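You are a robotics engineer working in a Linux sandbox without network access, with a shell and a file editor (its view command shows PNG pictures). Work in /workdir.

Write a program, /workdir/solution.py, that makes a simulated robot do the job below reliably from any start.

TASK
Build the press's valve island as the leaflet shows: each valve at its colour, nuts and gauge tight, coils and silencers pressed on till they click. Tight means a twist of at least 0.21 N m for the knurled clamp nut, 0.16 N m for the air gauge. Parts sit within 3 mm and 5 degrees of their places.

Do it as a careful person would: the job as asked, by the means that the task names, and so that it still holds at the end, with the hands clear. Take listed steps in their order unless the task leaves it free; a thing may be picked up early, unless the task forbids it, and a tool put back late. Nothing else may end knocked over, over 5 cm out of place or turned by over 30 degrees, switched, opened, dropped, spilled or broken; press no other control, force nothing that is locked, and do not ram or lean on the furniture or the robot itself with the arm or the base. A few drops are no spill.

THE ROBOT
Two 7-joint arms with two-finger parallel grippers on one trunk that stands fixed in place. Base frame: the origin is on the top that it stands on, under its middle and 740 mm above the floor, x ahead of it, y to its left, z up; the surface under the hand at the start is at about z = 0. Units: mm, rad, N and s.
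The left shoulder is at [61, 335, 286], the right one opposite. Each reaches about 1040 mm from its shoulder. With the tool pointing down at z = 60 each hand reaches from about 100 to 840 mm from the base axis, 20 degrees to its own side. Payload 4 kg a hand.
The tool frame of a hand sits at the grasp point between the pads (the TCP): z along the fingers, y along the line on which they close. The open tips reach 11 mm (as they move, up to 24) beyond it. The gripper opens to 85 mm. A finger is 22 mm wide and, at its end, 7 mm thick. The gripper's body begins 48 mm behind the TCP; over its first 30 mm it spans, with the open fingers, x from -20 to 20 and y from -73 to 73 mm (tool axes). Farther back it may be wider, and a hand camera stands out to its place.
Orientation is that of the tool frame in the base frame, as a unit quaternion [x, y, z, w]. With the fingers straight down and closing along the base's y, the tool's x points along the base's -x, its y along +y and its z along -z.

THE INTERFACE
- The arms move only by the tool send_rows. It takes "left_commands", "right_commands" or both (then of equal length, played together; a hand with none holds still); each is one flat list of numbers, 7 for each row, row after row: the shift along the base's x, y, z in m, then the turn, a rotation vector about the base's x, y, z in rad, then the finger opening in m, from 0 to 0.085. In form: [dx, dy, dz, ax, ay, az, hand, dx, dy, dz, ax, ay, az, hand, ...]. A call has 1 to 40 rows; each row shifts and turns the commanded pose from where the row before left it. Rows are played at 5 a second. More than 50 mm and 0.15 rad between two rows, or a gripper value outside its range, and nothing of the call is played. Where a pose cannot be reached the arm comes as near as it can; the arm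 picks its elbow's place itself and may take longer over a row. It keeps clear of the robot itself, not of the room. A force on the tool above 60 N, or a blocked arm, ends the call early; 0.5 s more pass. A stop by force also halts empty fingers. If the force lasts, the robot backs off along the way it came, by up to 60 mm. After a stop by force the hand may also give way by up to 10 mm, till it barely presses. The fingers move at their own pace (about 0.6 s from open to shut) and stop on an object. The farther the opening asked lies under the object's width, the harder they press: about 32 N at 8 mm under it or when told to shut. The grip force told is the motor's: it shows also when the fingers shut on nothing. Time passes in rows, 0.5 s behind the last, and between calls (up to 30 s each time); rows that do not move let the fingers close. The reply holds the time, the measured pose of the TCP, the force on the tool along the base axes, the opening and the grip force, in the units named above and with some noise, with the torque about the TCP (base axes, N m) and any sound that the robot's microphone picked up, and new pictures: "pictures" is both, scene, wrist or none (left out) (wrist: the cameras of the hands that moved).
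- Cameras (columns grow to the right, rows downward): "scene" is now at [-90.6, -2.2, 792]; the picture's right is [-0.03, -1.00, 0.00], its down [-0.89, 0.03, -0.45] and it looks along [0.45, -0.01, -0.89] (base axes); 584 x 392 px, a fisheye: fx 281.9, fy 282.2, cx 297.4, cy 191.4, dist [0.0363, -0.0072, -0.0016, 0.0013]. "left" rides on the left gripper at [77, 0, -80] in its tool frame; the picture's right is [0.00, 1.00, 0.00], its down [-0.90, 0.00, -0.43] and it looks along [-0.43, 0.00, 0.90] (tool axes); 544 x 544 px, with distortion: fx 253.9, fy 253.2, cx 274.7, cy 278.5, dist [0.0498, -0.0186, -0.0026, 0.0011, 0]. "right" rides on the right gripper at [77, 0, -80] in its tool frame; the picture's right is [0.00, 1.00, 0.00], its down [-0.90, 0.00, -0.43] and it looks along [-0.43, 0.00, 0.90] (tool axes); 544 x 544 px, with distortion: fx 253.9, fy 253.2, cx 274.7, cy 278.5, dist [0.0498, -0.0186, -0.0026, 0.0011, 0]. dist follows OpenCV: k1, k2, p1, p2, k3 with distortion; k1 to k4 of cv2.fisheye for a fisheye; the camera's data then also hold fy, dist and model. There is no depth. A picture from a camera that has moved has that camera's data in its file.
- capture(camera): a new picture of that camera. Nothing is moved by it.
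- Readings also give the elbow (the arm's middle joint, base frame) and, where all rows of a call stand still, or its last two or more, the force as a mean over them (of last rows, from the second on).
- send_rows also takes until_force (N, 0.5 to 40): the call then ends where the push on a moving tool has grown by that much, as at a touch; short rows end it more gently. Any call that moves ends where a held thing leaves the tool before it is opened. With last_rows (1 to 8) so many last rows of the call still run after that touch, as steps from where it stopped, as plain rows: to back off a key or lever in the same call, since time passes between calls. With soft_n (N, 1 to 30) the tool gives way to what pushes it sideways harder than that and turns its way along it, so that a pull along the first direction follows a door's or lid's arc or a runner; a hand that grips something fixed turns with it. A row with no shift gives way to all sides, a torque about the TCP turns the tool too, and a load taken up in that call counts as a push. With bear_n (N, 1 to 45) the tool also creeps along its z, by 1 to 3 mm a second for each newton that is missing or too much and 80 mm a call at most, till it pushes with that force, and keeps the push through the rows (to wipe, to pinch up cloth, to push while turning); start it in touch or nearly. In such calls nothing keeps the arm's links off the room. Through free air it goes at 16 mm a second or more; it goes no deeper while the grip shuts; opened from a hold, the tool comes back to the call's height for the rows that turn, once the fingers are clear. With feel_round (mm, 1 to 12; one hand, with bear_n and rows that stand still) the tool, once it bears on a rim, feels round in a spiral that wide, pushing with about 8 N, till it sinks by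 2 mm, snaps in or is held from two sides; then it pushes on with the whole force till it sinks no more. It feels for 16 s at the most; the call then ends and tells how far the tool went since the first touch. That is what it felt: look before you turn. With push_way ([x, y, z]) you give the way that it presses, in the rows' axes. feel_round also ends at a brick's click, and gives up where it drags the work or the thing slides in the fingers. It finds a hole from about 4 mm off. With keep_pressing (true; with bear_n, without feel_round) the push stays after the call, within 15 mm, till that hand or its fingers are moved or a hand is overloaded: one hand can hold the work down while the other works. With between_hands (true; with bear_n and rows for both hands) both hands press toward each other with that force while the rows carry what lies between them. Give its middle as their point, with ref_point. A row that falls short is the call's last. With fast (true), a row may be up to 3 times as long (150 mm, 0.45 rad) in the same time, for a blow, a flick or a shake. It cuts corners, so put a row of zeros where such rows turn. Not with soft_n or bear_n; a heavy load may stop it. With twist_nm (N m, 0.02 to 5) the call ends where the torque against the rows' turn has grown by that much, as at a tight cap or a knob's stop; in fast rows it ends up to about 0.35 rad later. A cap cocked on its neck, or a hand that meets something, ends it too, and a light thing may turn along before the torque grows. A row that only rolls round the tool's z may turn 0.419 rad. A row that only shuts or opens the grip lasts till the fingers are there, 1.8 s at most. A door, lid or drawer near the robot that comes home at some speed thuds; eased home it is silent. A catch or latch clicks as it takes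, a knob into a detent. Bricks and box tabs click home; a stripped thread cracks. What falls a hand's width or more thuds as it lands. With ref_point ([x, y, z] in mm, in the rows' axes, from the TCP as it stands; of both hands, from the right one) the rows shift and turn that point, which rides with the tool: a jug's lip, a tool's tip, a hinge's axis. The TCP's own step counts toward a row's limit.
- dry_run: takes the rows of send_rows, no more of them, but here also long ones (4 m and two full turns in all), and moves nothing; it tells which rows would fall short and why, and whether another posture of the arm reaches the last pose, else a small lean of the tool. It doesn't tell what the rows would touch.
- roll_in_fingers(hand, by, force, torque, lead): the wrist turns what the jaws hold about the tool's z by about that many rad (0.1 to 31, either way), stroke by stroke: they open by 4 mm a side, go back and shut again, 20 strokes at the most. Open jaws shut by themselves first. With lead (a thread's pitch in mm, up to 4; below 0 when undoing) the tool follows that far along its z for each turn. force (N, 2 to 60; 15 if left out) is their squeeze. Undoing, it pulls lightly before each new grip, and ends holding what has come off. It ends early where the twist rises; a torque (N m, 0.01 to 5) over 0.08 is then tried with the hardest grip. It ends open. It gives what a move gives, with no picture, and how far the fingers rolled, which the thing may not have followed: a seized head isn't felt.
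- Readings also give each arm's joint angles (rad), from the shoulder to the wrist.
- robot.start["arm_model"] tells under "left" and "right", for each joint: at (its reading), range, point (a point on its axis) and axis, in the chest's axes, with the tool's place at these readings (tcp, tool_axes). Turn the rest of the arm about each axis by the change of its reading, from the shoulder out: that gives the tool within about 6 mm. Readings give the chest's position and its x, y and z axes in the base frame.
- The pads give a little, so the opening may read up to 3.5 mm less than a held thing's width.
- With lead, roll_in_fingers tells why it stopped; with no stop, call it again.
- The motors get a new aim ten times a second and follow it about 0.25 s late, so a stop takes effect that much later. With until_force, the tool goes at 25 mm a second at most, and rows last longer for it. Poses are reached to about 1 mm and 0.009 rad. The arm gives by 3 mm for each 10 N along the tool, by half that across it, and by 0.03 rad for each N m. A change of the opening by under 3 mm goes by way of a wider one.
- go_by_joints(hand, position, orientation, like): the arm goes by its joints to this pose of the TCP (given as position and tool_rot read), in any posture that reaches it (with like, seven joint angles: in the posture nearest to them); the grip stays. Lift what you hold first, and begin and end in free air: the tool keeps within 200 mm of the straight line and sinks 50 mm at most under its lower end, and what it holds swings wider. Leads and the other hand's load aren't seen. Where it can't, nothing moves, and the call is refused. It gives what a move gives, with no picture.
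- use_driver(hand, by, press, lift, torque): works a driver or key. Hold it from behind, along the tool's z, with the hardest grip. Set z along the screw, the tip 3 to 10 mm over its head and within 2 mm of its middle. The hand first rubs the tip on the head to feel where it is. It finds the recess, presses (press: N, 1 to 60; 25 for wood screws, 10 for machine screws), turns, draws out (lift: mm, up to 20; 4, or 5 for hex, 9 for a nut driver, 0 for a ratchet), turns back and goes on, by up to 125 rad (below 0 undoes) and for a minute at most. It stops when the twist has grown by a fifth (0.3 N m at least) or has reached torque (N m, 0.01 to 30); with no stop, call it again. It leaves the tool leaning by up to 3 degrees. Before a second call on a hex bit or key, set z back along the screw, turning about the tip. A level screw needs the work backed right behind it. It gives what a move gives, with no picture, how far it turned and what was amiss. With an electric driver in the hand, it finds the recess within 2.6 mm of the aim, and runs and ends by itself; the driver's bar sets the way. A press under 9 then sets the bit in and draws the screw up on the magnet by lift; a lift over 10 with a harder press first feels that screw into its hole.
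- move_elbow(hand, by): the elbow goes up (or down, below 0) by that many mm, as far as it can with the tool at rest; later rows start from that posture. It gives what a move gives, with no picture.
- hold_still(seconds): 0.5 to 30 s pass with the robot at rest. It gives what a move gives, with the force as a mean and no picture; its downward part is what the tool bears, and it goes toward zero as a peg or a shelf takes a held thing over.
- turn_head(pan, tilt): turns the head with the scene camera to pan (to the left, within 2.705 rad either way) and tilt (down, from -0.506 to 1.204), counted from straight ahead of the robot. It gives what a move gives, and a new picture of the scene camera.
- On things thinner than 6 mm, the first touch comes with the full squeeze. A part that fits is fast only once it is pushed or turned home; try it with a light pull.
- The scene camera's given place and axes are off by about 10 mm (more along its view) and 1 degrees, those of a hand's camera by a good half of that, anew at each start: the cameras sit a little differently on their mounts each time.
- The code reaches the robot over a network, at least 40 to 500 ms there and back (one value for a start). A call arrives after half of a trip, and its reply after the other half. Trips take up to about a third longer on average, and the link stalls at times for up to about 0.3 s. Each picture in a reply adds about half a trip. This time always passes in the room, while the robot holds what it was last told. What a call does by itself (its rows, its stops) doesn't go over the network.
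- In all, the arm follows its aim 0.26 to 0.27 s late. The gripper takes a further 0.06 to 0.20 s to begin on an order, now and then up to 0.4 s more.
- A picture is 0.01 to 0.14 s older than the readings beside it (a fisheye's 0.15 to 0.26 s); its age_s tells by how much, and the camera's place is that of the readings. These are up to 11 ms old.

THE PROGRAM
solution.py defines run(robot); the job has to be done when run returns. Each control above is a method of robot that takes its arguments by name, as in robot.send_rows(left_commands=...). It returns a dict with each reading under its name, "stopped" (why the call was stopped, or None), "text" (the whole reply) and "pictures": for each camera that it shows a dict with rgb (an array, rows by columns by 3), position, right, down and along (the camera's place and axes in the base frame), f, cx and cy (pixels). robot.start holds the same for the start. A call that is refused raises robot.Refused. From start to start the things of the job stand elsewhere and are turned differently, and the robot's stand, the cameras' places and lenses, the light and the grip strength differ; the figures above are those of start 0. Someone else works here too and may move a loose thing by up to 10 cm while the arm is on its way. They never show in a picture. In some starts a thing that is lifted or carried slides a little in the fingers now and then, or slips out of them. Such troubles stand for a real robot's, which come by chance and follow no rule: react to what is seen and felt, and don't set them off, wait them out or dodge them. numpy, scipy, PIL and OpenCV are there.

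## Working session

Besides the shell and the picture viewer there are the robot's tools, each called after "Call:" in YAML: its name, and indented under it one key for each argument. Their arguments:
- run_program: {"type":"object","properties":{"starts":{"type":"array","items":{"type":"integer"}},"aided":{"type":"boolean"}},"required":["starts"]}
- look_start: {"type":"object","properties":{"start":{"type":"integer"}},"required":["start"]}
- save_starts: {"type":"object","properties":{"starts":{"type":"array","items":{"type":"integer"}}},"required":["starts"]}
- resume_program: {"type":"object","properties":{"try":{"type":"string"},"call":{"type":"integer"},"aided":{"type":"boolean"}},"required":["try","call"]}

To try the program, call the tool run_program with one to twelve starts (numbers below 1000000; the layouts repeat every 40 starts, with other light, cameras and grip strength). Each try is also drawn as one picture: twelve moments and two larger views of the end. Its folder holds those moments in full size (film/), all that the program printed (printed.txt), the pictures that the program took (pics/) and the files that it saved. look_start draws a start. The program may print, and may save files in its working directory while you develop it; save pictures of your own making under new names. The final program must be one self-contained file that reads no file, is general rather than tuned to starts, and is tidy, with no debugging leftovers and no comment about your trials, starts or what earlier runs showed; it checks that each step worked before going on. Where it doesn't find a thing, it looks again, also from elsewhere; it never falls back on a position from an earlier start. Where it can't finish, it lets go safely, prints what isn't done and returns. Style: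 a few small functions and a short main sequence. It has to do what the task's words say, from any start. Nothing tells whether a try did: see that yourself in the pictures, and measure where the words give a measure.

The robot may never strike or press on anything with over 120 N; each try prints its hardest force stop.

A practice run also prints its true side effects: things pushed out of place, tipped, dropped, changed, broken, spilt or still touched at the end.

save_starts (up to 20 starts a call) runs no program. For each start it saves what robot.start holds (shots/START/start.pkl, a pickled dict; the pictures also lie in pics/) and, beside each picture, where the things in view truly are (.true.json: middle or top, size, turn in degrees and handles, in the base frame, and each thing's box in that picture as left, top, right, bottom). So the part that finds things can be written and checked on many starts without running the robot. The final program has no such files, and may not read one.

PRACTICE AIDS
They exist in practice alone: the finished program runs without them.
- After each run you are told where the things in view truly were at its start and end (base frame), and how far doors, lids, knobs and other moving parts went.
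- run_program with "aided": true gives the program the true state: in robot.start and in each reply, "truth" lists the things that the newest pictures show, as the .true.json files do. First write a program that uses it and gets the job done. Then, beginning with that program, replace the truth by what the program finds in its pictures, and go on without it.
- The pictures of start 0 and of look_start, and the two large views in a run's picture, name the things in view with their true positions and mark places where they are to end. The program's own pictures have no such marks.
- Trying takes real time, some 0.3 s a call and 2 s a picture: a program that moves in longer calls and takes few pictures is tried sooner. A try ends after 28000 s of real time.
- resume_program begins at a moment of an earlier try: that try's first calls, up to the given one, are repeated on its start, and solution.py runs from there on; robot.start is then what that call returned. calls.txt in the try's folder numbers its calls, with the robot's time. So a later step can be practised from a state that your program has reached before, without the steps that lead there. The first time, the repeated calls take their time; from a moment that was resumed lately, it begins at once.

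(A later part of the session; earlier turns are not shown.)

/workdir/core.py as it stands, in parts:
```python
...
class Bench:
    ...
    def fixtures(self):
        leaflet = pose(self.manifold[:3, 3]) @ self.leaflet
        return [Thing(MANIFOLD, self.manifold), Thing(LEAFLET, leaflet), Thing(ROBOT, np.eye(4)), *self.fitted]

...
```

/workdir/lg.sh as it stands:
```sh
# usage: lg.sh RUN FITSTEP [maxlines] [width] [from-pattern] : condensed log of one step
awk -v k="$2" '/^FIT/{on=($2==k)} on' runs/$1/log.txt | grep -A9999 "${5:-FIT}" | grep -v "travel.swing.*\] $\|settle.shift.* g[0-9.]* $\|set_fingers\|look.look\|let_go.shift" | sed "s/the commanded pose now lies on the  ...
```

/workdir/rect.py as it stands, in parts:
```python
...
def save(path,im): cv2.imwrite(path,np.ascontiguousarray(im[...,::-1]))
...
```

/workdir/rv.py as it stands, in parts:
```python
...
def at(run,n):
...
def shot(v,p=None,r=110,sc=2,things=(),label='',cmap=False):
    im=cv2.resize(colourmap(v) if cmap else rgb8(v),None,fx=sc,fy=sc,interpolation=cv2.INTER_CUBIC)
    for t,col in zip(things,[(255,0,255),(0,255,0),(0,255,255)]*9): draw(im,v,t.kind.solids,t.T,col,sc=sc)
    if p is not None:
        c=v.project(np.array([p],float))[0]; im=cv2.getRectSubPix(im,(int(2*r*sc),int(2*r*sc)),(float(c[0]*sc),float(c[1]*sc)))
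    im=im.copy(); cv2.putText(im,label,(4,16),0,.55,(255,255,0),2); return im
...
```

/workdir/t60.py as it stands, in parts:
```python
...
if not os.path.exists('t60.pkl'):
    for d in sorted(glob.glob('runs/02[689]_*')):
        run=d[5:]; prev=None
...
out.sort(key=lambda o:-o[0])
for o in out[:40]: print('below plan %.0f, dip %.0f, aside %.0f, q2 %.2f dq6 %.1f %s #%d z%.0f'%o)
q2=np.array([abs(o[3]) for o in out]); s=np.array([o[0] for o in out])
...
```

Call:
run_program:
  starts: [80,58,84,101,102,104,109,111,113,114,117,126]

```text
start 80: the program ran to its end; ended at 1775 s after 452 calls; force stops 0; side effects: none; picture: runs/031_start80/film.png
truly, at the start (base frame, mm): throttle plate middle [263.0, 316.0, 6.0], turned -120.0 degrees; blue valve middle [598.0, 169.0, 24.0], turned 31.0 degrees; throttle plate middle [69.0, 162.0, 6.0], turned 31.0 degrees; red valve middle [396.0, 25.0, 24.0], turned -24.0 degrees; throttle plate middle [339.0, 332.0, 6.0], turned 149.0 degrees; green valve middle [338.0, 171.0, 24.0], turned -129.0 degrees; throttle plate middle [239.0, 401.0, 6.0], turned 44.0 degrees; yellow valve middle [413.0, 184.0, 24.0], turned 170.0 degrees; black clamp bar middle [474.0, 216.0, 5.0], turned -92.0 degrees; black coil middle [234.0, -362.0, 16.0], turned 75.0 degrees; black coil middle [251.0, -415.0, 16.0], turned -66.0 degrees; knurled clamp nut middle [447.0, -262.0, 7.0], turned 178.0 degrees; white silencer middle [388.0, -366.0, 24.0], turned 134.0 degrees; knurled clamp nut middle [458.0, -322.0, 7.0], turned 167.0 degrees; white silencer middle [304.0, -479.0, 24.0], turned -115.0 degrees; air gauge middle [355.0, -485.0, 28.0], turned -90.0 degrees
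truly, at the end (base frame, mm): throttle plate middle [276.0, -120.0, 40.0], turned -90.0 degrees; blue valve middle [276.0, -40.0, 70.0], turned -90.0 degrees; throttle plate middle [276.0, -40.0, 40.0], turned -90.0 degrees; red valve middle [276.0, -80.0, 70.0], turned -90.0 degrees; throttle plate middle [275.0, -80.0, 40.0], turned 90.0 degrees; green valve middle [275.0, -120.0, 70.0], turned -90.0 degrees; throttle plate middle [274.0, -160.0, 40.0], turned -90.0 degrees; yellow valve middle [275.0, -160.0, 70.0], turned -90.0 degrees; black clamp bar middle [262.0, -101.0, 79.0], turned 90.0 degrees; black coil middle [290.0, -80.0, 90.0], turned 136.0 degrees; black coil middle [290.0, -39.0, 90.0], turned -51.0 degrees; black coil middle [289.0, -160.0, 90.0], turned -62.0 degrees; black coil middle [289.0, -120.0, 90.0], turned -76.0 degrees; knurled clamp nut middle [261.0, 0.0, 92.0], turned -56.0 degrees; white silencer middle [300.0, -258.0, 60.0], turned 104.0 degrees; knurled clamp nut middle [261.0, -200.0, 91.0], turned 79.0 degrees
The valve island is built.
18 fitted ['9:#224 it slipped out of the fingers', '11:#308 it does not sit right']
sim 1775 s, real 1879 s, cpu 70 s, calls 452

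start 58: the program ran to its end; ended at 1786 s after 534 calls; force stops 0; side effects: none; picture: runs/031_start58/film.png
truly, at the start (base frame, mm): throttle plate middle [466.0, 17.0, 6.0], turned -81.0 degrees; blue valve middle [155.0, 456.0, 24.0], turned 61.0 degrees; throttle plate middle [151.0, 358.0, 6.0], turned 126.0 degrees; red valve middle [501.0, 278.0, 24.0], turned -169.0 degrees; throttle plate middle [537.0, 457.0, 6.0], turned 133.0 degrees; green valve middle [293.0, 548.0, 24.0], turned -61.0 degrees; throttle plate middle [346.0, 341.0, 6.0], turned -43.0 degrees; yellow valve middle [357.0, 436.0, 24.0], turned 157.0 degrees; black clamp bar middle [469.0, 456.0, 5.0], turned 91.0 degrees; black coil middle [160.0, -29.0, 16.0], turned -97.0 degrees; black coil middle [366.0, -113.0, 16.0], turned 168.0 degrees; black coil middle [181.0, -296.0, 16.0], turned 168.0 degrees; black coil middle [211.0, -418.0, 16.0], turned -62.0 degrees; knurled clamp nut middle [506.0, -34.0, 7.0], turned -103.0 degrees; white silencer middle [304.0, -165.0, 8.0], turned -88.0 degrees; knurled clamp nut middle [500.0, -180.0, 7.0], turned 22.0 degrees
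truly, at the end (base frame, mm): blue valve middle [275.0, 160.0, 70.0], turned -91.0 degrees; throttle plate middle [275.0, 40.0, 40.0], turned -90.0 degrees; red valve middle [275.0, 121.0, 70.0], turned -90.0 degrees; green valve middle [275.0, 81.0, 70.0], turned -90.0 degrees; throttle plate middle [274.0, 80.0, 40.0], turned -90.0 degrees; yellow valve middle [275.0, 40.0, 70.0], turned -90.0 degrees; black clamp bar middle [261.0, 101.0, 79.0], turned 90.0 degrees; black coil middle [289.0, 160.0, 90.0], turned -157.0 degrees; black coil middle [289.0, 120.0, 90.0], turned 168.0 degrees; black coil middle [289.0, 40.0, 90.0], turned 108.0 degrees; black coil middle [289.0, 81.0, 90.0], turned -122.0 degrees; knurled clamp nut middle [261.0, 200.0, 91.0], turned -7.0 degrees; white silencer middle [250.0, -58.0, 60.0], turned -150.0 degrees; knurled clamp nut middle [261.0, 0.0, 91.0], turned -125.0 degrees; white silencer middle [300.0, -58.0, 60.0], turned -141.0 degrees; air gauge middle [275.0, 255.0, 54.0], turned 22.0 degrees
The valve island is built.
18 fitted ['4:#134 no hand can get there', '4:#149 it slipped out of the fingers', '5:#180 it slipped out of the fingers', '11:#318 it slipped out of the fingers', '11:#328 it is the other way up', '11:#342 no hand can get there', '11:#371 it does not sit right', '11:#394 it does not sit right', '14:#438 the robot refused: it found no way there', '15:#457 the robot refused: it found no way there']
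sim 1786 s, real 1786 s, cpu 86 s, calls 528

start 84: the program ran to its end; ended at 1521 s after 407 calls; force stops 0; side effects: none; picture: runs/031_start84/film.png
truly, at the start (base frame, mm): throttle plate middle [546.0, 386.0, 6.0], turned -176.0 degrees; blue valve middle [563.0, 469.0, 24.0], turned -117.0 degrees; throttle plate middle [382.0, 463.0, 6.0], turned 117.0 degrees; red valve middle [254.0, 371.0, 24.0], turned -88.0 degrees; throttle plate middle [461.0, 143.0, 6.0], turned 2.0 degrees; green valve middle [463.0, 359.0, 24.0], turned -116.0 degrees; yellow valve middle [355.0, 376.0, 24.0], turned -86.0 degrees; black clamp bar middle [425.0, 256.0, 5.0], turned -2.0 degrees; black coil middle [291.0, -177.0, 16.0], turned 133.0 degrees; black coil middle [135.0, -144.0, 16.0], turned 141.0 degrees; black coil middle [225.0, -226.0, 16.0], turned -51.0 degrees; black coil middle [102.0, -251.0, 16.0], turned 10.0 degrees; knurled clamp nut middle [373.0, -98.0, 7.0], turned 62.0 degrees; white silencer middle [472.0, -30.0, 24.0], turned -170.0 degrees; knurled clamp nut middle [479.0, -210.0, 7.0], turned -60.0 degrees; white silencer middle [399.0, -179.0, 24.0], turned 97.0 degrees
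truly, at the end (base frame, mm): blue valve middle [275.0, 110.0, 70.0], turned -90.0 degrees; red valve middle [276.0, 70.0, 70.0], turned -91.0 degrees; green valve middle [275.0, 30.0, 70.0], turned -90.0 degrees; throttle plate middle [275.0, -10.0, 40.0], turned -90.0 degrees; yellow valve middle [275.0, -10.0, 70.0], turned -90.0 degrees; black clamp bar middle [262.0, 50.0, 79.0], turned -90.0 degrees; black coil middle [289.0, 30.0, 90.0], turned 177.0 degrees; black coil middle [289.0, 110.0, 90.0], turned -174.0 degrees; black coil middle [290.0, 70.0, 90.0], turned 25.0 degrees; black coil middle [289.0, -10.0, 90.0], turned -95.0 degrees; knurled clamp nut middle [261.0, 150.0, 91.0], turned 150.0 degrees; white silencer middle [300.0, -108.0, 60.0], turned 159.0 degrees; knurled clamp nut middle [261.0, -50.0, 91.0], turned -45.0 degrees; white silencer middle [250.0, -108.0, 60.0], turned 67.0 degrees; air gauge middle [275.0, 205.0, 54.0], turned 6.0 degrees
The valve island is built.
18 fitted []
sim 1521 s, real 1737 s, cpu 71 s, calls 407

start 101: the program ran to its end; ended at 1607 s after 456 calls; force stops 0; side effects: none; picture: runs/031_start101/film.png
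truly, at the start (base frame, mm): throttle plate middle [433.0, 101.0, 6.0], turned 89.0 degrees; blue valve middle [543.0, 499.0, 24.0], turned -148.0 degrees; throttle plate middle [87.0, 561.0, 6.0], turned 26.0 degrees; red valve middle [428.0, 309.0, 24.0], turned -93.0 degrees; throttle plate middle [180.0, 327.0, 6.0], turned -165.0 degrees; green valve middle [511.0, 572.0, 24.0], turned -91.0 degrees; yellow valve middle [288.0, 533.0, 24.0], turned -75.0 degrees; black clamp bar middle [208.0, 463.0, 5.0], turned 179.0 degrees; black coil middle [238.0, -115.0, 16.0], turned -143.0 degrees; black coil middle [287.0, -160.0, 16.0], turned -167.0 degrees; black coil middle [176.0, -171.0, 16.0], turned -83.0 degrees; black coil middle [167.0, -302.0, 16.0], turned 88.0 degrees; knurled clamp nut middle [417.0, -13.0, 7.0], turned 69.0 degrees; white silencer middle [468.0, -29.0, 24.0], turned -74.0 degrees; knurled clamp nut middle [639.0, -77.0, 7.0], turned 78.0 degrees; white silencer middle [382.0, -145.0, 24.0], turned -99.0 degrees
truly, at the end (base frame, mm): throttle plate middle [275.0, 210.0, 40.0], turned 90.0 degrees; blue valve middle [275.0, 210.0, 70.0], turned -90.0 degrees; throttle plate middle [276.0, 90.0, 40.0], turned 90.0 degrees; red valve middle [275.0, 170.0, 70.0], turned -90.0 degrees; throttle plate middle [275.0, 170.0, 40.0], turned -90.0 degrees; green valve middle [275.0, 130.0, 70.0], turned -90.0 degrees; throttle plate middle [276.0, 130.0, 40.0], turned 90.0 degrees; yellow valve middle [275.0, 90.0, 70.0], turned -90.0 degrees; black clamp bar middle [262.0, 151.0, 79.0], turned 90.0 degrees; black coil middle [289.0, 210.0, 90.0], turned 172.0 degrees; black coil middle [289.0, 130.0, 90.0], turned -74.0 degrees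; black coil middle [289.0, 170.0, 90.0], turned 7.0 degrees; black coil middle [289.0, 90.0, 90.0], turned -31.0 degrees; knurled clamp nut middle [261.0, 250.0, 91.0], turned 142.0 degrees; white silencer middle [250.0, -8.0, 60.0], turned -119.0 degrees; knurled clamp nut middle [261.0, 50.0, 91.0], turned 125.0 degrees
The valve island is built.
18 fitted ['4:#129 no hand can get there', '5:#164 it has been moved', '5:#176 no hand can get there', '12:#343 it has been moved', '14:#386 the robot refused: it found no way there']
sim 1607 s, real 1785 s, cpu 76 s, calls 453

start 102: the program ran to its end; ended at 1606 s after 467 calls; force stops 0; side effects: none; picture: runs/031_start102/film.png
truly, at the start (base frame, mm): throttle plate middle [320.0, 417.0, 6.0], turned 8.0 degrees; blue valve middle [506.0, 489.0, 24.0], turned 101.0 degrees; throttle plate middle [194.0, 525.0, 6.0], turned 63.0 degrees; red valve middle [366.0, 296.0, 24.0], turned -116.0 degrees; throttle plate middle [566.0, 337.0, 6.0], turned -41.0 degrees; green valve middle [402.0, 579.0, 24.0], turned 66.0 degrees; throttle plate middle [109.0, 218.0, 6.0], turned 115.0 degrees; yellow valve middle [414.0, 350.0, 24.0], turned 93.0 degrees; black clamp bar middle [149.0, 428.0, 5.0], turned 6.0 degrees; black coil middle [190.0, -190.0, 16.0], turned -10.0 degrees; black coil middle [115.0, -246.0, 16.0], turned 142.0 degrees; black coil middle [234.0, -229.0, 16.0], turned -125.0 degrees; black coil middle [176.0, -354.0, 16.0], turned -46.0 degrees; knurled clamp nut middle [391.0, -124.0, 7.0], turned 48.0 degrees; white silencer middle [416.0, -236.0, 24.0], turned -91.0 degrees; knurled clamp nut middle [460.0, -301.0, 7.0], turned 33.0 degrees
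truly, at the end (base frame, mm): throttle plate middle [276.0, -9.0, 40.0], turned -90.0 degrees; blue valve middle [275.0, 110.0, 70.0], turned -91.0 degrees; throttle plate middle [275.0, 31.0, 40.0], turned -90.0 degrees; red valve middle [275.0, 70.0, 70.0], turned -90.0 degrees; green valve middle [275.0, 31.0, 70.0], turned -90.0 degrees; yellow valve middle [275.0, -9.0, 70.0], turned -90.0 degrees; black clamp bar middle [261.0, 49.0, 79.0], turned -90.0 degrees; black coil middle [289.0, 110.0, 90.0], turned 20.0 degrees; black coil middle [289.0, -9.0, 90.0], turned 156.0 degrees; black coil middle [289.0, 70.0, 90.0], turned -65.0 degrees; black coil middle [289.0, 31.0, 90.0], turned -91.0 degrees; knurled clamp nut middle [261.0, 150.0, 91.0], turned 125.0 degrees; white silencer middle [300.0, -108.0, 60.0], turned -106.0 degrees; knurled clamp nut middle [261.0, -50.0, 91.0], turned 81.0 degrees; white silencer middle [250.0, -108.0, 60.0], turned -45.0 degrees; air gauge middle [275.0, 205.0, 54.0], turned 19.0 degrees
The valve island is built.
18 fitted ['4:#137 no hand can get there', '9:#238 no hand can get there', '9:#253 no hand can get there', '9:#266 no hand can get there', '15:#410 no hand can get there']
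sim 1606 s, real 1680 s, cpu 84 s, calls 467

start 104: the program ran to its end; ended at 1507 s after 443 calls; force stops 0; side effects: none; picture: runs/031_start104/film.png
truly, at the start (base frame, mm): throttle plate middle [340.0, -18.0, 6.0], turned -167.0 degrees; blue valve middle [199.0, 442.0, 24.0], turned -160.0 degrees; throttle plate middle [207.0, 663.0, 6.0], turned 105.0 degrees; red valve middle [422.0, 198.0, 24.0], turned -29.0 degrees; green valve middle [366.0, 491.0, 24.0], turned -125.0 degrees; throttle plate middle [27.0, 196.0, 6.0], turned -27.0 degrees; yellow valve middle [349.0, 403.0, 24.0], turned -107.0 degrees; black clamp bar middle [459.0, 493.0, 5.0], turned -80.0 degrees; black coil middle [87.0, -102.0, 16.0], turned -151.0 degrees; black coil middle [159.0, -167.0, 16.0], turned -80.0 degrees; black coil middle [239.0, -195.0, 16.0], turned -40.0 degrees; black coil middle [183.0, -413.0, 16.0], turned 87.0 degrees; knurled clamp nut middle [455.0, -45.0, 7.0], turned 44.0 degrees; white silencer middle [343.0, -88.0, 24.0], turned -76.0 degrees; knurled clamp nut middle [472.0, -263.0, 7.0], turned -70.0 degrees; white silencer middle [404.0, -239.0, 24.0], turned -57.0 degrees
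truly, at the end (base frame, mm): blue valve middle [225.0, 160.0, 70.0], turned -89.0 degrees; red valve middle [225.0, 120.0, 70.0], turned -90.0 degrees; green valve middle [225.0, 80.0, 70.0], turned -90.0 degrees; throttle plate middle [225.0, 40.0, 40.0], turned 90.0 degrees; yellow valve middle [225.0, 40.0, 70.0], turned -90.0 degrees; black clamp bar middle [212.0, 100.0, 79.0], turned -90.0 degrees; black coil middle [239.0, 80.0, 90.0], turned 150.0 degrees; black coil middle [239.0, 120.0, 90.0], turned 26.0 degrees; black coil middle [239.0, 160.0, 90.0], turned -40.0 degrees; black coil middle [239.0, 40.0, 90.0], turned 57.0 degrees; knurled clamp nut middle [211.0, 0.0, 91.0], turned 16.0 degrees; white silencer middle [250.0, -58.0, 60.0], turned -106.0 degrees; knurled clamp nut middle [211.0, 200.0, 91.0], turned -23.0 degrees; white silencer middle [200.0, -58.0, 60.0], turned 17.0 degrees; air gauge middle [225.0, 255.0, 54.0], turned -2.0 degrees
The valve island is built.
18 fitted ['0:#76 it does not sit right', '4:#162 no hand can get there', '14:#374 no hand can get there']
sim 1507 s, real 1663 s, cpu 76 s, calls 443

start 109: the program ran to its end; ended at 1766 s after 477 calls; force stops 0; side effects: none; picture: runs/031_start109/film.png
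truly, at the start (base frame, mm): throttle plate middle [429.0, 157.0, 6.0], turned 1.0 degrees; blue valve middle [547.0, 421.0, 24.0], turned -147.0 degrees; throttle plate middle [174.0, 186.0, 6.0], turned -29.0 degrees; red valve middle [303.0, 383.0, 24.0], turned -91.0 degrees; throttle plate middle [187.0, 284.0, 6.0], turned 9.0 degrees; green valve middle [309.0, 458.0, 24.0], turned 97.0 degrees; throttle plate middle [110.0, 470.0, 6.0], turned 88.0 degrees; yellow valve middle [441.0, 391.0, 24.0], turned -169.0 degrees; black clamp bar middle [361.0, 270.0, 5.0], turned -5.0 degrees; black coil middle [206.0, -184.0, 16.0], turned 43.0 degrees; black coil middle [240.0, -281.0, 16.0], turned -135.0 degrees; black coil middle [177.0, -288.0, 16.0], turned -74.0 degrees; black coil middle [260.0, -345.0, 16.0], turned -25.0 degrees; knurled clamp nut middle [552.0, -170.0, 7.0], turned -145.0 degrees; white silencer middle [331.0, -116.0, 28.0], turned -51.0 degrees; knurled clamp nut middle [458.0, -319.0, 7.0], turned -136.0 degrees
truly, at the end (base frame, mm): throttle plate middle [275.0, 71.0, 40.0], turned -90.0 degrees; blue valve middle [275.0, 110.0, 70.0], turned -90.0 degrees; red valve middle [276.0, 70.0, 70.0], turned -90.0 degrees; throttle plate middle [275.0, 30.0, 40.0], turned 90.0 degrees; green valve middle [275.0, 31.0, 70.0], turned -90.0 degrees; throttle plate middle [274.0, -10.0, 40.0], turned -91.0 degrees; yellow valve middle [275.0, -11.0, 70.0], turned -90.0 degrees; black clamp bar middle [261.0, 50.0, 79.0], turned -90.0 degrees; black coil middle [289.0, 110.0, 90.0], turned -3.0 degrees; black coil middle [290.0, 70.0, 90.0], turned -45.0 degrees; black coil middle [289.0, 31.0, 90.0], turned 31.0 degrees; black coil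 middle [289.0, -11.0, 90.0], turned -130.0 degrees; knurled clamp nut middle [261.0, -50.0, 91.0], turned -129.0 degrees; white silencer middle [250.0, -108.0, 60.0], turned -74.0 degrees; knurled clamp nut middle [261.0, 150.0, 91.0], turned 69.0 degrees; white silencer middle [300.0, -108.0, 60.0], turned -14.0 degrees
The valve island is built.
18 fitted ['3:#111 no hand can get there', '4:#147 no hand can get there', '9:#253 no hand can get there', '17:#439 it has been moved']
sim 1766 s, real 1997 s, cpu 85 s, calls 477

start 111: the program ran to its end; ended at 1735 s after 462 calls; force stops 0; side effects: none; picture: runs/031_start111/film.png
truly, at the start (base frame, mm): throttle plate middle [453.0, 65.0, 6.0], turned -29.0 degrees; blue valve middle [463.0, 373.0, 24.0], turned -113.0 degrees; throttle plate middle [216.0, 289.0, 6.0], turned -125.0 degrees; red valve middle [346.0, 305.0, 24.0], turned -70.0 degrees; throttle plate middle [393.0, 188.0, 6.0], turned -143.0 degrees; green valve middle [388.0, 441.0, 24.0], turned 170.0 degrees; yellow valve middle [434.0, 252.0, 24.0], turned -80.0 degrees; black clamp bar middle [229.0, 384.0, 5.0], turned -172.0 degrees; black coil middle [153.0, -198.0, 16.0], turned 53.0 degrees; black coil middle [264.0, -252.0, 16.0], turned 79.0 degrees; black coil middle [182.0, -351.0, 16.0], turned 43.0 degrees; black coil middle [262.0, -389.0, 16.0], turned -73.0 degrees; knurled clamp nut middle [455.0, -37.0, 7.0], turned -81.0 degrees; white silencer middle [402.0, -80.0, 24.0], turned -127.0 degrees; knurled clamp nut middle [448.0, -146.0, 7.0], turned -59.0 degrees; white silencer middle [355.0, -270.0, 28.0], turned -90.0 degrees
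truly, at the end (base frame, mm): blue valve middle [275.0, 110.0, 70.0], turned -90.0 degrees; red valve middle [275.0, 70.0, 70.0], turned -90.0 degrees; green valve middle [274.0, 30.0, 70.0], turned -90.0 degrees; throttle plate middle [275.0, -9.0, 40.0], turned -90.0 degrees; yellow valve middle [275.0, -10.0, 70.0], turned -90.0 degrees; black clamp bar middle [262.0, 51.0, 79.0], turned 90.0 degrees; black coil middle [289.0, 110.0, 90.0], turned 53.0 degrees; black coil middle [289.0, 70.0, 90.0], turned 153.0 degrees; black coil middle [288.0, 30.0, 90.0], turned -2.0 degrees; black coil middle [289.0, -10.0, 90.0], turned 107.0 degrees; knurled clamp nut middle [261.0, -50.0, 91.0], turned -139.0 degrees; white silencer middle [300.0, -108.0, 60.0], turned -141.0 degrees; knurled clamp nut middle [261.0, 150.0, 91.0], turned 52.0 degrees; white silencer middle [250.0, -108.0, 60.0], turned -45.0 degrees; air gauge middle [275.0, 205.0, 54.0], turned -63.0 degrees
The valve island is built.
18 fitted ['0:#63 no hand can get there', '0:#98 it does not sit right', '4:#168 no hand can get there']
sim 1735 s, real 1803 s, cpu 76 s, calls 462

start 113: the program ran to its end; ended at 2653 s after 849 calls; force stops 0; side effects: none; picture: runs/031_start113/film.png
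truly, at the start (base frame, mm): throttle plate middle [274.0, 334.0, 6.0], turned 43.0 degrees; blue valve middle [376.0, 391.0, 24.0], turned -39.0 degrees; throttle plate middle [211.0, 422.0, 6.0], turned -114.0 degrees; red valve middle [374.0, 164.0, 24.0], turned 25.0 degrees; throttle plate middle [532.0, 395.0, 6.0], turned 139.0 degrees; green valve middle [388.0, 501.0, 24.0], turned -33.0 degrees; throttle plate middle [164.0, 235.0, 6.0], turned 15.0 degrees; yellow valve middle [295.0, 250.0, 24.0], turned -89.0 degrees; black clamp bar middle [536.0, 307.0, 5.0], turned -163.0 degrees; black coil middle [173.0, -168.0, 16.0], turned -171.0 degrees; black coil middle [224.0, -326.0, 16.0], turned -49.0 degrees; black coil middle [435.0, -334.0, 16.0], turned 27.0 degrees; knurled clamp nut middle [477.0, -221.0, 7.0], turned -107.0 degrees; white silencer middle [383.0, -61.0, 24.0], turned -103.0 degrees; knurled clamp nut middle [576.0, -242.0, 7.0], turned 81.0 degrees; white silencer middle [302.0, -315.0, 8.0], turned -91.0 degrees
truly, at the end (base frame, mm): blue valve middle [275.0, 59.0, 70.0], turned -90.0 degrees; red valve middle [275.0, 20.0, 70.0], turned -91.0 degrees; green valve middle [274.0, -20.0, 70.0], turned -90.0 degrees; yellow valve middle [274.0, -60.0, 70.0], turned -90.0 degrees; black clamp bar middle [262.0, 0.0, 79.0], turned -90.0 degrees; black coil middle [289.0, 20.0, 90.0], turned -66.0 degrees; black coil middle [288.0, -21.0, 90.0], turned 26.0 degrees; black coil middle [288.0, -60.0, 90.0], turned 8.0 degrees; black coil middle [289.0, 59.0, 90.0], turned 165.0 degrees; knurled clamp nut middle [261.0, 100.0, 91.0], turned 2.0 degrees; white silencer middle [300.0, -158.0, 60.0], turned -134.0 degrees; knurled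 clamp nut middle [261.0, -100.0, 91.0], turned -178.0 degrees; white silencer middle [250.0, -158.0, 60.0], turned -166.0 degrees; air gauge middle [275.0, 155.0, 54.0], turned -68.0 degrees
The valve island is built.
18 fitted ['2:#94 no hand can get there', '2:#109 it slipped out of the fingers', '8:#243 it slipped out of the fingers', '8:#255 no hand can get there', '8:#275 no hand can get there', '9:#391 it is not where it seemed to be', '9:#465 it is not where it seemed to be', '10:#563 it does not sit right', '11:#590 it slipped out of the fingers', '11:#605 no hand can get there', '11:#634 it has turned in the fingers', '15:#748 it slipped out of the fingers']
sim 2653 s, real 2492 s, cpu 123 s, calls 844

start 114: the program ran to its end; ended at 2245 s after 602 calls; force stops 0; side effects: none; picture: runs/031_start114/film.png
truly, at the start (base frame, mm): throttle plate middle [116.0, 200.0, 6.0], turned -179.0 degrees; blue valve middle [365.0, 445.0, 24.0], turned -140.0 degrees; throttle plate middle [421.0, 124.0, 6.0], turned 8.0 degrees; red valve middle [370.0, 299.0, 24.0], turned -128.0 degrees; throttle plate middle [646.0, 366.0, 6.0], turned -95.0 degrees; green valve middle [363.0, 556.0, 24.0], turned -141.0 degrees; throttle plate middle [215.0, 461.0, 6.0], turned -118.0 degrees; yellow valve middle [361.0, 366.0, 24.0], turned -84.0 degrees; black clamp bar middle [454.0, 323.0, 5.0], turned -97.0 degrees; black coil middle [272.0, -207.0, 16.0], turned -54.0 degrees; black coil middle [199.0, -244.0, 16.0], turned 171.0 degrees; black coil middle [162.0, -343.0, 16.0], turned 39.0 degrees; black coil middle [323.0, -440.0, 16.0], turned 168.0 degrees; knurled clamp nut middle [460.0, -216.0, 7.0], turned 99.0 degrees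; white silencer middle [340.0, -179.0, 24.0], turned 69.0 degrees; knurled clamp nut middle [447.0, -329.0, 7.0], turned -75.0 degrees
truly, at the end (base frame, mm): blue valve middle [275.0, 111.0, 70.0], turned -90.0 degrees; red valve middle [274.0, 70.0, 70.0], turned -90.0 degrees; throttle plate middle [275.0, -10.0, 40.0], turned 90.0 degrees; green valve middle [275.0, 30.0, 70.0], turned -90.0 degrees; yellow valve middle [275.0, -11.0, 70.0], turned -90.0 degrees; black clamp bar middle [261.0, 51.0, 79.0], turned -90.0 degrees; black coil middle [288.0, 70.0, 90.0], turned 36.0 degrees; black coil middle [289.0, 30.0, 90.0], turned 156.0 degrees; black coil middle [289.0, -11.0, 90.0], turned -6.0 degrees; black coil middle [289.0, 111.0, 90.0], turned -27.0 degrees; knurled clamp nut middle [261.0, -50.0, 91.0], turned 146.0 degrees; white silencer middle [300.0, -108.0, 60.0], turned 85.0 degrees; knurled clamp nut middle [261.0, 150.0, 91.0], turned 45.0 degrees; white silencer middle [250.0, -108.0, 60.0], turned -105.0 degrees; air gauge middle [275.0, 205.0, 54.0], turned 33.0 degrees
The valve island is built.
18 fitted ['0:#59 no hand can get there', '0:#89 it does not sit right', '3:#139 it has been moved', '4:#163 the hand met something', '4:#167 the hand met something', '4:#171 the hand met something', '4:#175 the hand met something', '4:#178 the arm stopped on its way', '4:#190 no hand can get there', '9:#370 no hand can get there', '11:#455 it does not sit right', '13:#499 no hand can get there']
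sim 2245 s, real 2189 s, cpu 118 s, calls 602

start 117: the program ran to its end; ended at 1493 s after 415 calls; force stops 0; side effects: none; picture: runs/031_start117/film.png
truly, at the start (base frame, mm): throttle plate middle [343.0, -34.0, 6.0], turned -116.0 degrees; blue valve middle [467.0, 408.0, 24.0], turned -133.0 degrees; throttle plate middle [131.0, 61.0, 6.0], turned -78.0 degrees; red valve middle [327.0, 220.0, 24.0], turned -27.0 degrees; throttle plate middle [279.0, 387.0, 6.0], turned -160.0 degrees; green valve middle [344.0, 433.0, 24.0], turned -96.0 degrees; throttle plate middle [91.0, 238.0, 6.0], turned 136.0 degrees; yellow valve middle [217.0, 302.0, 24.0], turned -96.0 degrees; black clamp bar middle [428.0, 172.0, 5.0], turned 85.0 degrees; black coil middle [199.0, -271.0, 16.0], turned -30.0 degrees; black coil middle [190.0, -344.0, 16.0], turned 65.0 degrees; black coil middle [261.0, -269.0, 16.0], turned -55.0 degrees; black coil middle [263.0, -439.0, 16.0], turned -101.0 degrees; knurled clamp nut middle [397.0, -315.0, 7.0], turned -140.0 degrees; white silencer middle [434.0, -165.0, 24.0], turned -115.0 degrees; knurled clamp nut middle [582.0, -266.0, 7.0], turned 132.0 degrees
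truly, at the end (base frame, mm): blue valve middle [224.0, 60.0, 70.0], turned -90.0 degrees; throttle plate middle [225.0, -60.0, 40.0], turned -90.0 degrees; red valve middle [225.0, 20.0, 70.0], turned -90.0 degrees; throttle plate middle [225.0, 20.0, 40.0], turned 90.0 degrees; green valve middle [225.0, -20.0, 70.0], turned -90.0 degrees; throttle plate middle [225.0, -20.0, 40.0], turned -90.0 degrees; yellow valve middle [225.0, -60.0, 70.0], turned -91.0 degrees; black clamp bar middle [211.0, 0.0, 79.0], turned 90.0 degrees; black coil middle [239.0, 20.0, 90.0], turned 104.0 degrees; black coil middle [239.0, -20.0, 90.0], turned 20.0 degrees; black coil middle [238.0, 60.0, 90.0], turned -55.0 degrees; black coil middle [239.0, -61.0, 90.0], turned -57.0 degrees; knurled clamp nut middle [211.0, 100.0, 91.0], turned 43.0 degrees; white silencer middle [250.0, -158.0, 60.0], turned -144.0 degrees; knurled clamp nut middle [211.0, -100.0, 91.0], turned -119.0 degrees; white silencer middle [200.0, -158.0, 60.0], turned -98.0 degrees
The valve island is built.
18 fitted ['4:#130 no hand can get there', '11:#284 it does not sit right', '11:#303 it does not sit right']
sim 1493 s, real 1587 s, cpu 71 s, calls 415

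start 126: the program ran to its end; ended at 1485 s after 425 calls; force stops 0; side effects: none; picture: runs/031_start126/film.png
truly, at the start (base frame, mm): throttle plate middle [329.0, 216.0, 6.0], turned 0.0 degrees; blue valve middle [399.0, 487.0, 24.0], turned 86.0 degrees; throttle plate middle [544.0, 342.0, 6.0], turned 93.0 degrees; red valve middle [240.0, 321.0, 24.0], turned -148.0 degrees; throttle plate middle [396.0, 40.0, 6.0], turned 167.0 degrees; green valve middle [391.0, 602.0, 24.0], turned 110.0 degrees; throttle plate middle [349.0, 396.0, 6.0], turned -20.0 degrees; yellow valve middle [315.0, 321.0, 24.0], turned -92.0 degrees; black clamp bar middle [409.0, 344.0, 5.0], turned -88.0 degrees; black coil middle [113.0, -79.0, 16.0], turned 175.0 degrees; black coil middle [169.0, -181.0, 16.0], turned -112.0 degrees; black coil middle [252.0, -281.0, 16.0], turned -76.0 degrees; black coil middle [218.0, -374.0, 16.0], turned 154.0 degrees; knurled clamp nut middle [403.0, -126.0, 7.0], turned -38.0 degrees; white silencer middle [380.0, -245.0, 24.0], turned 78.0 degrees; knurled clamp nut middle [344.0, -136.0, 7.0], turned -4.0 degrees
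truly, at the end (base frame, mm): throttle plate middle [225.0, 30.0, 40.0], turned -90.0 degrees; blue valve middle [225.0, 110.0, 70.0], turned -90.0 degrees; throttle plate middle [225.0, 70.0, 40.0], turned 90.0 degrees; red valve middle [225.0, 70.0, 70.0], turned -91.0 degrees; throttle plate middle [225.0, 110.0, 40.0], turned 90.0 degrees; green valve middle [225.0, 30.0, 70.0], turned -90.0 degrees; throttle plate middle [226.0, -10.0, 40.0], turned -90.0 degrees; yellow valve middle [225.0, -10.0, 70.0], turned -90.0 degrees; black clamp bar middle [211.0, 49.0, 79.0], turned -90.0 degrees; black coil middle [239.0, 30.0, 90.0], turned 115.0 degrees; black coil middle [239.0, 110.0, 90.0], turned -67.0 degrees; black coil middle [239.0, 70.0, 90.0], turned 14.0 degrees; black coil middle [239.0, -10.0, 90.0], turned 138.0 degrees; knurled clamp nut middle [211.0, -50.0, 91.0], turned -98.0 degrees; white silencer middle [250.0, -108.0, 60.0], turned 107.0 degrees; knurled clamp nut middle [211.0, 150.0, 91.0], turned 40.0 degrees
The valve island is built.
18 fitted ['1:#77 it has been moved', '17:#394 no hand can get there']
sim 1485 s, real 1659 s, cpu 79 s, calls 425
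```

```bash
cd /workdir; cp -r src src_031
rm t60.pkl; sed -i "s#runs/02\[689\]_\*#runs/031_*#" t60.py; sed -i "s/out\[:40\]/out[:12]/" t60.py; python3 t60.py 2>&1 | grep -v Warn; grep -h "lift_elbow" runs/031_*/log.txt | wc -l; grep -h -B1 "lift_elbow" runs/031_start58/log.txt | cut -c1-200 | head -24
```

```text
1368
1 19 [14.6  13.61  7.62] [8.82 4.08 3.09]
-1 19 [538.97 526.83 257.14] [290.48 355.97  61.67]
below plan 68, dip -45, aside 60, q2 -1.65 dq6 5.2 031_start58 #313 z150
below plan 34, dip -9, aside 44, q2 -1.48 dq6 5.4 031_start102 #318 z149
below plan 24, dip -22, aside 5, q2 1.21 dq6 0.5 031_start117 #3 z340
below plan 21, dip -13, aside 2, q2 1.28 dq6 0.4 031_start80 #2 z356
below plan 13, dip 0, aside 2, q2 1.07 dq6 0.3 031_start126 #2 z387
below plan 11, dip -11, aside 12, q2 -1.38 dq6 5.8 031_start80 #310 z149
below plan 11, dip 0, aside 32, q2 -0.98 dq6 5.9 031_start84 #268 z150
below plan 10, dip -3, aside 8, q2 -1.04 dq6 5.8 031_start111 #319 z151
below plan 10, dip -2, aside 8, q2 -1.20 dq6 5.8 031_start126 #309 z151
below plan 9, dip -5, aside 2, q2 -0.83 dq6 0.3 031_start84 #2 z330
below plan 8, dip 0, aside 5, q2 0.76 dq6 0.2 031_start111 #2 z292
below plan 7, dip -7, aside 9, q2 -0.70 dq6 5.9 031_start80 #332 z149
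0 0.2 1325 6.0 0.0
0.2 0.4 17 4.0 1.0
0.4 0.6 11 7.0 3.0
0.6 0.9 6 9.0 6.0
0.9 1.3 6 24.0 15.0
1.3 3 3 68.0 38.0
61
   #300 913s l screw_home.screw n0 by=10.0 force=15 torqu=0.3 lead=1.25 (261.3 200.4 117.4 y-138 t-0) F[0, 1, 0] g41.9 q[-0.4, 0.5, -1.3, 2.4, 0.8, 0.7, 0.9] ['fingers rolled: 10.001', 'strokes: 5']
   #301 915s l screw.lift_elbow n0 by=300 (261.3 200.3 117.4 y-138 t-0) F[0, 0, -1] g41.9 q[-0.1, 0.3, -0.8, 2.4, 0.4, 0.6, 1.4] ['left hand out of reach, approached as far as the arm can: row 1']
   #302 962s l screw_home.screw n0 by=10.0 force=15 torqu=0.3 lead=1.25 (261.0 200.0 115.5 y-171 t-0) F[0, -1, 0] g41.9 q[-0.4, 0.5, -1.2, 2.4, 0.7, 0.7, 1.6] ['fingers rolled: 10.001', 'strokes: 5']
   #303 965s l screw.lift_elbow n0 by=300 (260.8 200.0 115.6 y-171 t-0) F[0, 0, -1] g41.9 q[0.1, 0.3, -0.6, 2.4, 0.3, 0.5, 2.1] ['left hand out of reach, approached as far as the arm can: row 1']
   #304 1013s l screw_home.screw n0 by=10.0 force=15 torqu=0.3 lead=1.25 (260.5 200.1 114.9 y156 t-1) F[0, 0, 0] g41.9 q[-0.4, 0.7, -1.4, 2.4, 0.9, 0.9, 1.9] ['fingers rolled: 10.001', 'strokes: 5']
   #305 1016s l screw.lift_elbow n0 by=300 (260.4 200.1 114.9 y156 t-1) F[1, -1, 0] g41.9 q[0.4, 0.2, -0.2, 2.4, 0.1, 0.5, 2.9] ['left hand out of reach, approached as far as the arm can: row 1']
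--
   #307 1025s l screw_home.screw n0 by=1.1615991236107488 force=15 torqu=0.3 lead=1.25 (261.1 199.4 113.3 y89 t-0) F[0, -1, 1] g41.9 q[-0.4, 0.7, -1.4, 2.4, 0.9, 0.9, 3.1] ['fingers rolled: 1.169', 's
   #308 1026s l screw.lift_elbow n0 by=300 (261.1 199.4 113.4 y89 t-0) F[0, 0, 0] g41.9 q[-0.4, 0.7, -1.4, 2.4, 0.9, 0.9, 3.1] ['left hand out of reach, approached as far as the arm can: row 1']
--
 plan clamp nut (499.6 -180.0 0.1 y0 t0) q0.99 left w 28 (499.6 -180.0 27.5 y0 t-0)
   #312 1031s l travel.lift_elbow n0 by=300 (260.4 199.5 149.8 y89 t-0) F[0, 1, 0] g37.9 q[-0.5, 0.7, -1.7, 2.3, 0.8, 1.1, 3.1] ['left hand out of reach, approached as far as the arm can: row 1']
--
   #377 1248s r screw_home.screw n0 by=10.0 force=15 torqu=0.3 lead=1.25 (260.9 0.4 116.7 y-93 t-1) F[0, 0, -1] g41.9 q[1.5, 0.5, 0.6, 2.0, -0.4, 0.8, -2.2] ['fingers rolled: 10.001', 'strokes: 4']
   #378 1250s r screw.lift_elbow n0 by=300 (260.9 0.4 116.8 y-93 t-1) F[0, 0, -1] g41.9 q[1.4, 0.5, 0.5, 2.0, -0.3, 0.7, -2.3] ['right hand out of reach, approached as far as the arm can: row 1']
--
   #380 1297s r screw_home.screw n0 by=10.0 force=15 torqu=0.3 lead=1.25 (260.9 0.1 115.0 y-126 t-0) F[-1, 0, 0] g41.8 q[1.5, 0.5, 0.7, 2.0, -0.5, 0.8, -2.8] ['fingers rolled: 10.001', 'strokes: 4']
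   #381 1298s r screw.lift_elbow n0 by=300 (261.1 0.1 115.0 y-126 t-0) F[0, 0, 0] g41.8 q[1.4, 0.5, 0.5, 2.0, -0.4, 0.7, -2.9] ['right hand out of reach, approached as far as the arm can: row 1']
```

```bash
cd /workdir; awk -v k=4 '/^FIT/{on=($2==k)} on' runs/031_start114/log.txt | sed "s/the commanded pose now lies on the row's line, as far along as the tool got/TOUCH/" | cut -c1-210 | head -70; grep "^FIT" runs/031_start114/log.txt
```

```text
FIT 4 throttle plate call 157 t 606
 plan throttle plate (645.5 365.7 0.1 y85 t0) q1.00 left w 56 (645.5 365.7 22.4 y85 t-0)
   #158 612s l travel.swing n0  (510.0 357.6 285.2 y85 t-0) F[0, 0, 1] g66.2 q[-0.0, 0.4, 0.1, 1.5, -0.0, 1.3, -1.4] 
   #159 615s l travel.swing n0  (645.8 365.5 144.8 y85 t-0) F[0, 1, 0] g66.2 q[-0.0, 0.8, 0.0, 1.2, -0.0, 1.2, -1.4] 
   #160 616s l look.look n2  (645.8 365.2 145.6 y85 t-0) F[0, 1, 1] g66.2  PIC
 seen bar 453,322 t0 q0.93; plate 730,386 t0 q0.95
 plan throttle plate (730.5 386.7 0.1 y87 t0) q0.95 left w 56 (730.5 386.7 22.4 y87 t-0)
   #161 620s l travel.swing n0  (730.6 386.7 144.5 y87 t-0) F[0, 0, 0] g66.2 q[-0.1, 1.0, 0.0, 0.7, -0.0, 1.4, -1.4] 
   #162 621s l look.look n2  (730.7 386.7 145.1 y86 t-0) F[0, 1, -1] g66.2  PIC
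 seen plate 730,387 t0 q0.93
 plan throttle plate (730.8 387.3 0.1 y87 t0) q0.93 left w 56 (730.8 387.3 22.4 y87 t-0)
   #163 626s l settle.shift n25 until=5 (730.0 386.7 81.0 y87 t-0) F[-2, 0, 2] g66.7 TOUCH
TROUBLE Blocked the hand met something
   #164 628s l rise.shift n3  (729.9 386.6 143.4 y87 t-0) F[0, 0, 0] g66.2 
 plan throttle plate (730.8 387.3 0.1 y87 t0) q0.93 left w 56 (730.8 387.3 22.4 y-93 t-0)
   #165 638s l travel.swing n0  (730.4 386.8 145.6 y-93 t-0) F[0, 0, 0] g66.2 q[-0.1, 1.0, -0.0, 0.7, 0.0, 1.4, 1.7] 
   #166 639s l look.look n2  (730.4 386.9 145.5 y-93 t-0) F[0, 0, 0] g66.2  PIC
 seen plate 730,386 t0 q1.00
 plan throttle plate (730.8 386.8 0.1 y87 t0) q1.00 left w 56 (730.8 386.8 22.4 y-93 t-0)
   #167 644s l settle.shift n25 until=5 (730.5 387.1 80.8 y-93 t-0) F[-1, 0, 1] g66.9 TOUCH
TROUBLE Blocked the hand met something
   #168 646s l rise.shift n3  (729.8 386.9 142.4 y-93 t-0) F[0, 0, 0] g66.6 
 plan throttle plate (730.8 386.8 0.1 y87 t0) q1.00 left w 56 (730.8 386.8 22.4 y-93 t-0)
   #169 647s l settle.shift n1  (731.1 386.9 146.3 y-93 t-0) F[0, 0, 0] g66.6 
   #170 649s l look.look n2  (731.1 386.9 146.1 y-93 t-0) F[0, 0, 0] g66.6  PIC
 seen plate 730,386 t0 q1.00
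 plan throttle plate (730.7 386.8 0.1 y87 t0) q1.00 left w 56 (730.7 386.8 22.4 y-93 t-0)
   #171 651s l settle.shift n25 until=5 (731.4 387.7 139.3 y-93 t-0) F[0, -1, 0] g66.6 TOUCH
TROUBLE Blocked the hand met something
   #172 652s l rise.shift n1  (731.3 387.5 143.5 y-93 t-0) F[-4, 0, -1] g66.6 
 plan throttle plate (730.7 386.8 0.1 y87 t0) q1.00 left w 56 (730.7 386.8 22.4 y87 t-0)
   #173 662s l travel.swing n0  (730.9 387.0 145.0 y87 t-0) F[0, 0, 0] g66.6 q[-0.1, 1.0, 0.0, 0.7, -0.0, 1.4, -1.4] 
   #174 664s l look.look n2  (730.9 387.1 145.0 y87 t-0) F[0, 0, 0] g66.6  PIC
 seen plate 730,387 t0 q0.92
 plan throttle plate (730.7 387.4 0.1 y87 t0) q0.92 left w 56 (730.7 387.4 22.4 y87 t-0)
   #175 669s l settle.shift n25 until=5 (730.9 386.2 80.8 y87 t-0) F[-1, 0, 1] g66.8 TOUCH
TROUBLE Blocked the hand met something
   #176 670s l rise.shift n3  (729.2 387.9 144.8 y87 t-0) F[0, 0, 0] g66.3 
 plan throttle plate (730.7 387.4 0.1 y87 t0) q0.92 left w 22 (730.7 387.4 26.9 y-3 t-0)
   #177 672s l open.set_fingers n3  (728.9 387.6 144.3 y87 t-0) F[1, 0, -1] g32.4 
   #178 678s l travel.swing n0  (706.2 411.7 167.7 y3 t-4) F[-44, 24, -10] g32.4 q[-0.2, 0.9, -0.0, 0.8, -0.0, 1.4, 0.1] 
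TROUBLE Blocked the arm stopped on its way
 plan throttle plate (730.7 387.4 0.1 y87 t0) q0.92 left w 22 (723.8 387.7 29.1 y-3 t-30)
   #179 680s l open.set_fingers n3  (706.2 411.9 167.9 y3 t-4) F[-42, 24, -11] g84.5 
   #180 681s l settle.shift n2  (703.0 364.2 126.3 y-5 t-3) F[-4, 0, 6] g85.2 
   #181 683s l settle.shift n2  (677.4 386.3 135.7 y-0 t-2) F[0, -1, 0] g84.9 
   #182 684s l settle.shift n1  (677.3 387.8 139.6 y-0 t-0) F[-1, 0, 0] g84.9 
   #183 685s l look.look n2  (677.9 387.7 139.3 y-0 t-0) F[-1, 0, 0] g84.9  PIC
 seen plate 730,387 t0 q1.00
 plan throttle plate (730.8 387.1 0.1 y87 t0) q1.00 left w 22 (727.3 387.3 28.9 y177 t-15)
   #184 688s l open.set_fingers n3  (677.9 387.7 139.3 y-0 t-0) F[1, 1, 0] g32.5 
   #185 698s l travel.swing n0  (727.2 386.9 152.2 y177 t-15) F[0, 1, 0] g32.5 q[-0.1, 0.8, 0.0, 1.2, -0.1, 0.9, -2.9] 
   #186 704s l settle.shift n25 until=5 (726.2 387.0 29.4 y177 t-15) F[0, 1, -1] g32.5 
   #187 705s l look.look n2  (726.3 387.0 29.8 y177 t-15) F[0, 0, 0] g32.5  PIC
 exam (730.6 387.2 0.1 y87 t0) q0.76 moved [-0.3, 0.1, 0.0]
   #188 707s l settle.shift n1 until=5 (727.4 387.1 29.4 y177 t-15) F[1, 0, 0] g32.5 
   #189 709s l grip.set_fingers n3  (727.3 387.1 29.3 y177 t-15) F[0, 0, -1] g21.9 
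   #190 710s l rise.shift n5  (727.5 388.1 154.2 y177 t-15) F[0, 0, -1] g21.9 
TROUBLE Failed no hand can get there
   #191 712s l look.look n2  (727.4 388.1 153.7 y177 t-15) F[-1, 0, 0] g21.9  PIC
 held (730.5 388.1 124.3 y87 t0) q1.00 in hand [3.0, 0.1, 23.4]
   #192 716s l travel.swing n0  (485.7 362.8 401.1 y176 t-31) F[0, 1, -1] g21.9 q[-0.1, -0.1, 0.1, 1.8, -0.1, 0.9, -3.0] 
   #193 720s l travel.swing n0  (429.8 -102.1 154.2 y90 t-15) F[0, 0, -1] g21.9 q[0.8, 0.6, 0.0, 1.5, -0.3, 0.8, -2.2] 
   #194 726s l settle.shift n23 until=5 (430.9 -102.1 41.6 y90 t-15) F[0, 1, 0] g21.9 
   #195 729s l set_down.shift n14 until=3 (428.4 -100.8 29.5 y91 t-15) F[0, 0, 0] g21.9 
   #196 731s l open.set_fingers n3  (428.4 -100.7 29.4 y91 t-15) F[0, 1, 0] g32.1 
   #197 732s l let_go.shift n2  (428.7 -97.6 43.2 y90 t-15) F[0, 0, 0] g32.1 
   #198 734s l rise.shift n4  (428.3 -96.7 153.3 y90 t-15) F[0, -1, -1] g32.1 
   #199 736s l look.look n2  (428.6 -96.6 152.8 y91 t-15) F[0, 0, 0] g32.1  PIC
 seen plate 427,-104 t0 q1.00; coil 197,-245 t0 q1.00; coil 270,-208 t0 q1.00; silencer 339,-179 t0 q0.93; nut 446,-328 t0 q0.81
FIT 0 air gauge call 50 t 195
FIT 1 throttle plate call 99 t 444
FIT 2 throttle plate call 117 t 489
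FIT 3 throttle plate call 132 t 532
FIT 4 throttle plate call 157 t 606
FIT 5 blue valve call 291 t 1053
FIT 6 red valve call 310 t 1102
FIT 7 green valve call 325 t 1141
FIT 8 yellow valve call 343 t 1190
FIT 9 clamp bar call 362 t 1236
FIT 10 clamp nut call 395 t 1320
FIT 11 clamp nut call 425 t 1532
FIT 12 clamp nut call 447 t 1764
FIT 12 coil call 464 t 1895
FIT 13 coil call 485 t 1946
FIT 14 coil call 537 t 2080
FIT 15 coil call 554 t 2119
FIT 16 silencer call 568 t 2161
FIT 17 silencer call 586 t 2200
```

```bash
cd /workdir; python3 - <<'P'
from rv import *
ims=[]
for n in (160,162,166,183):
    b,v=at('031_start114',n); ims.append(shot(v,sc=1,label=str(n),things=[b.fixtures[1]]))
print(b.manifold[:3,3], b.fixtures[1].T)
save('pics/m.png',mont(ims,2))
P
ls runs/031_start114/film runs/031_start114/pics | head -20
```

```text
[274.8  50.    0. ] [[  1.   -0.1   0.  526.8]
 [  0.1   1.    0.  -22. ]
 [  0.    0.    1.    0. ]
 [  0.    0.    0.    1. ]]
runs/031_start114/film:
00_0s.png
01_58s.png
02_102s.png
03_176s.png
04_304s.png
05_494s.png
06_762s.png
07_1021s.png
08_1258s.png
09_1612s.png
10_1910s.png
11_2245s.png

runs/031_start114/pics:
000_left.json
000_left.png
000_right.json
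000_right.png
000_scene.json
```

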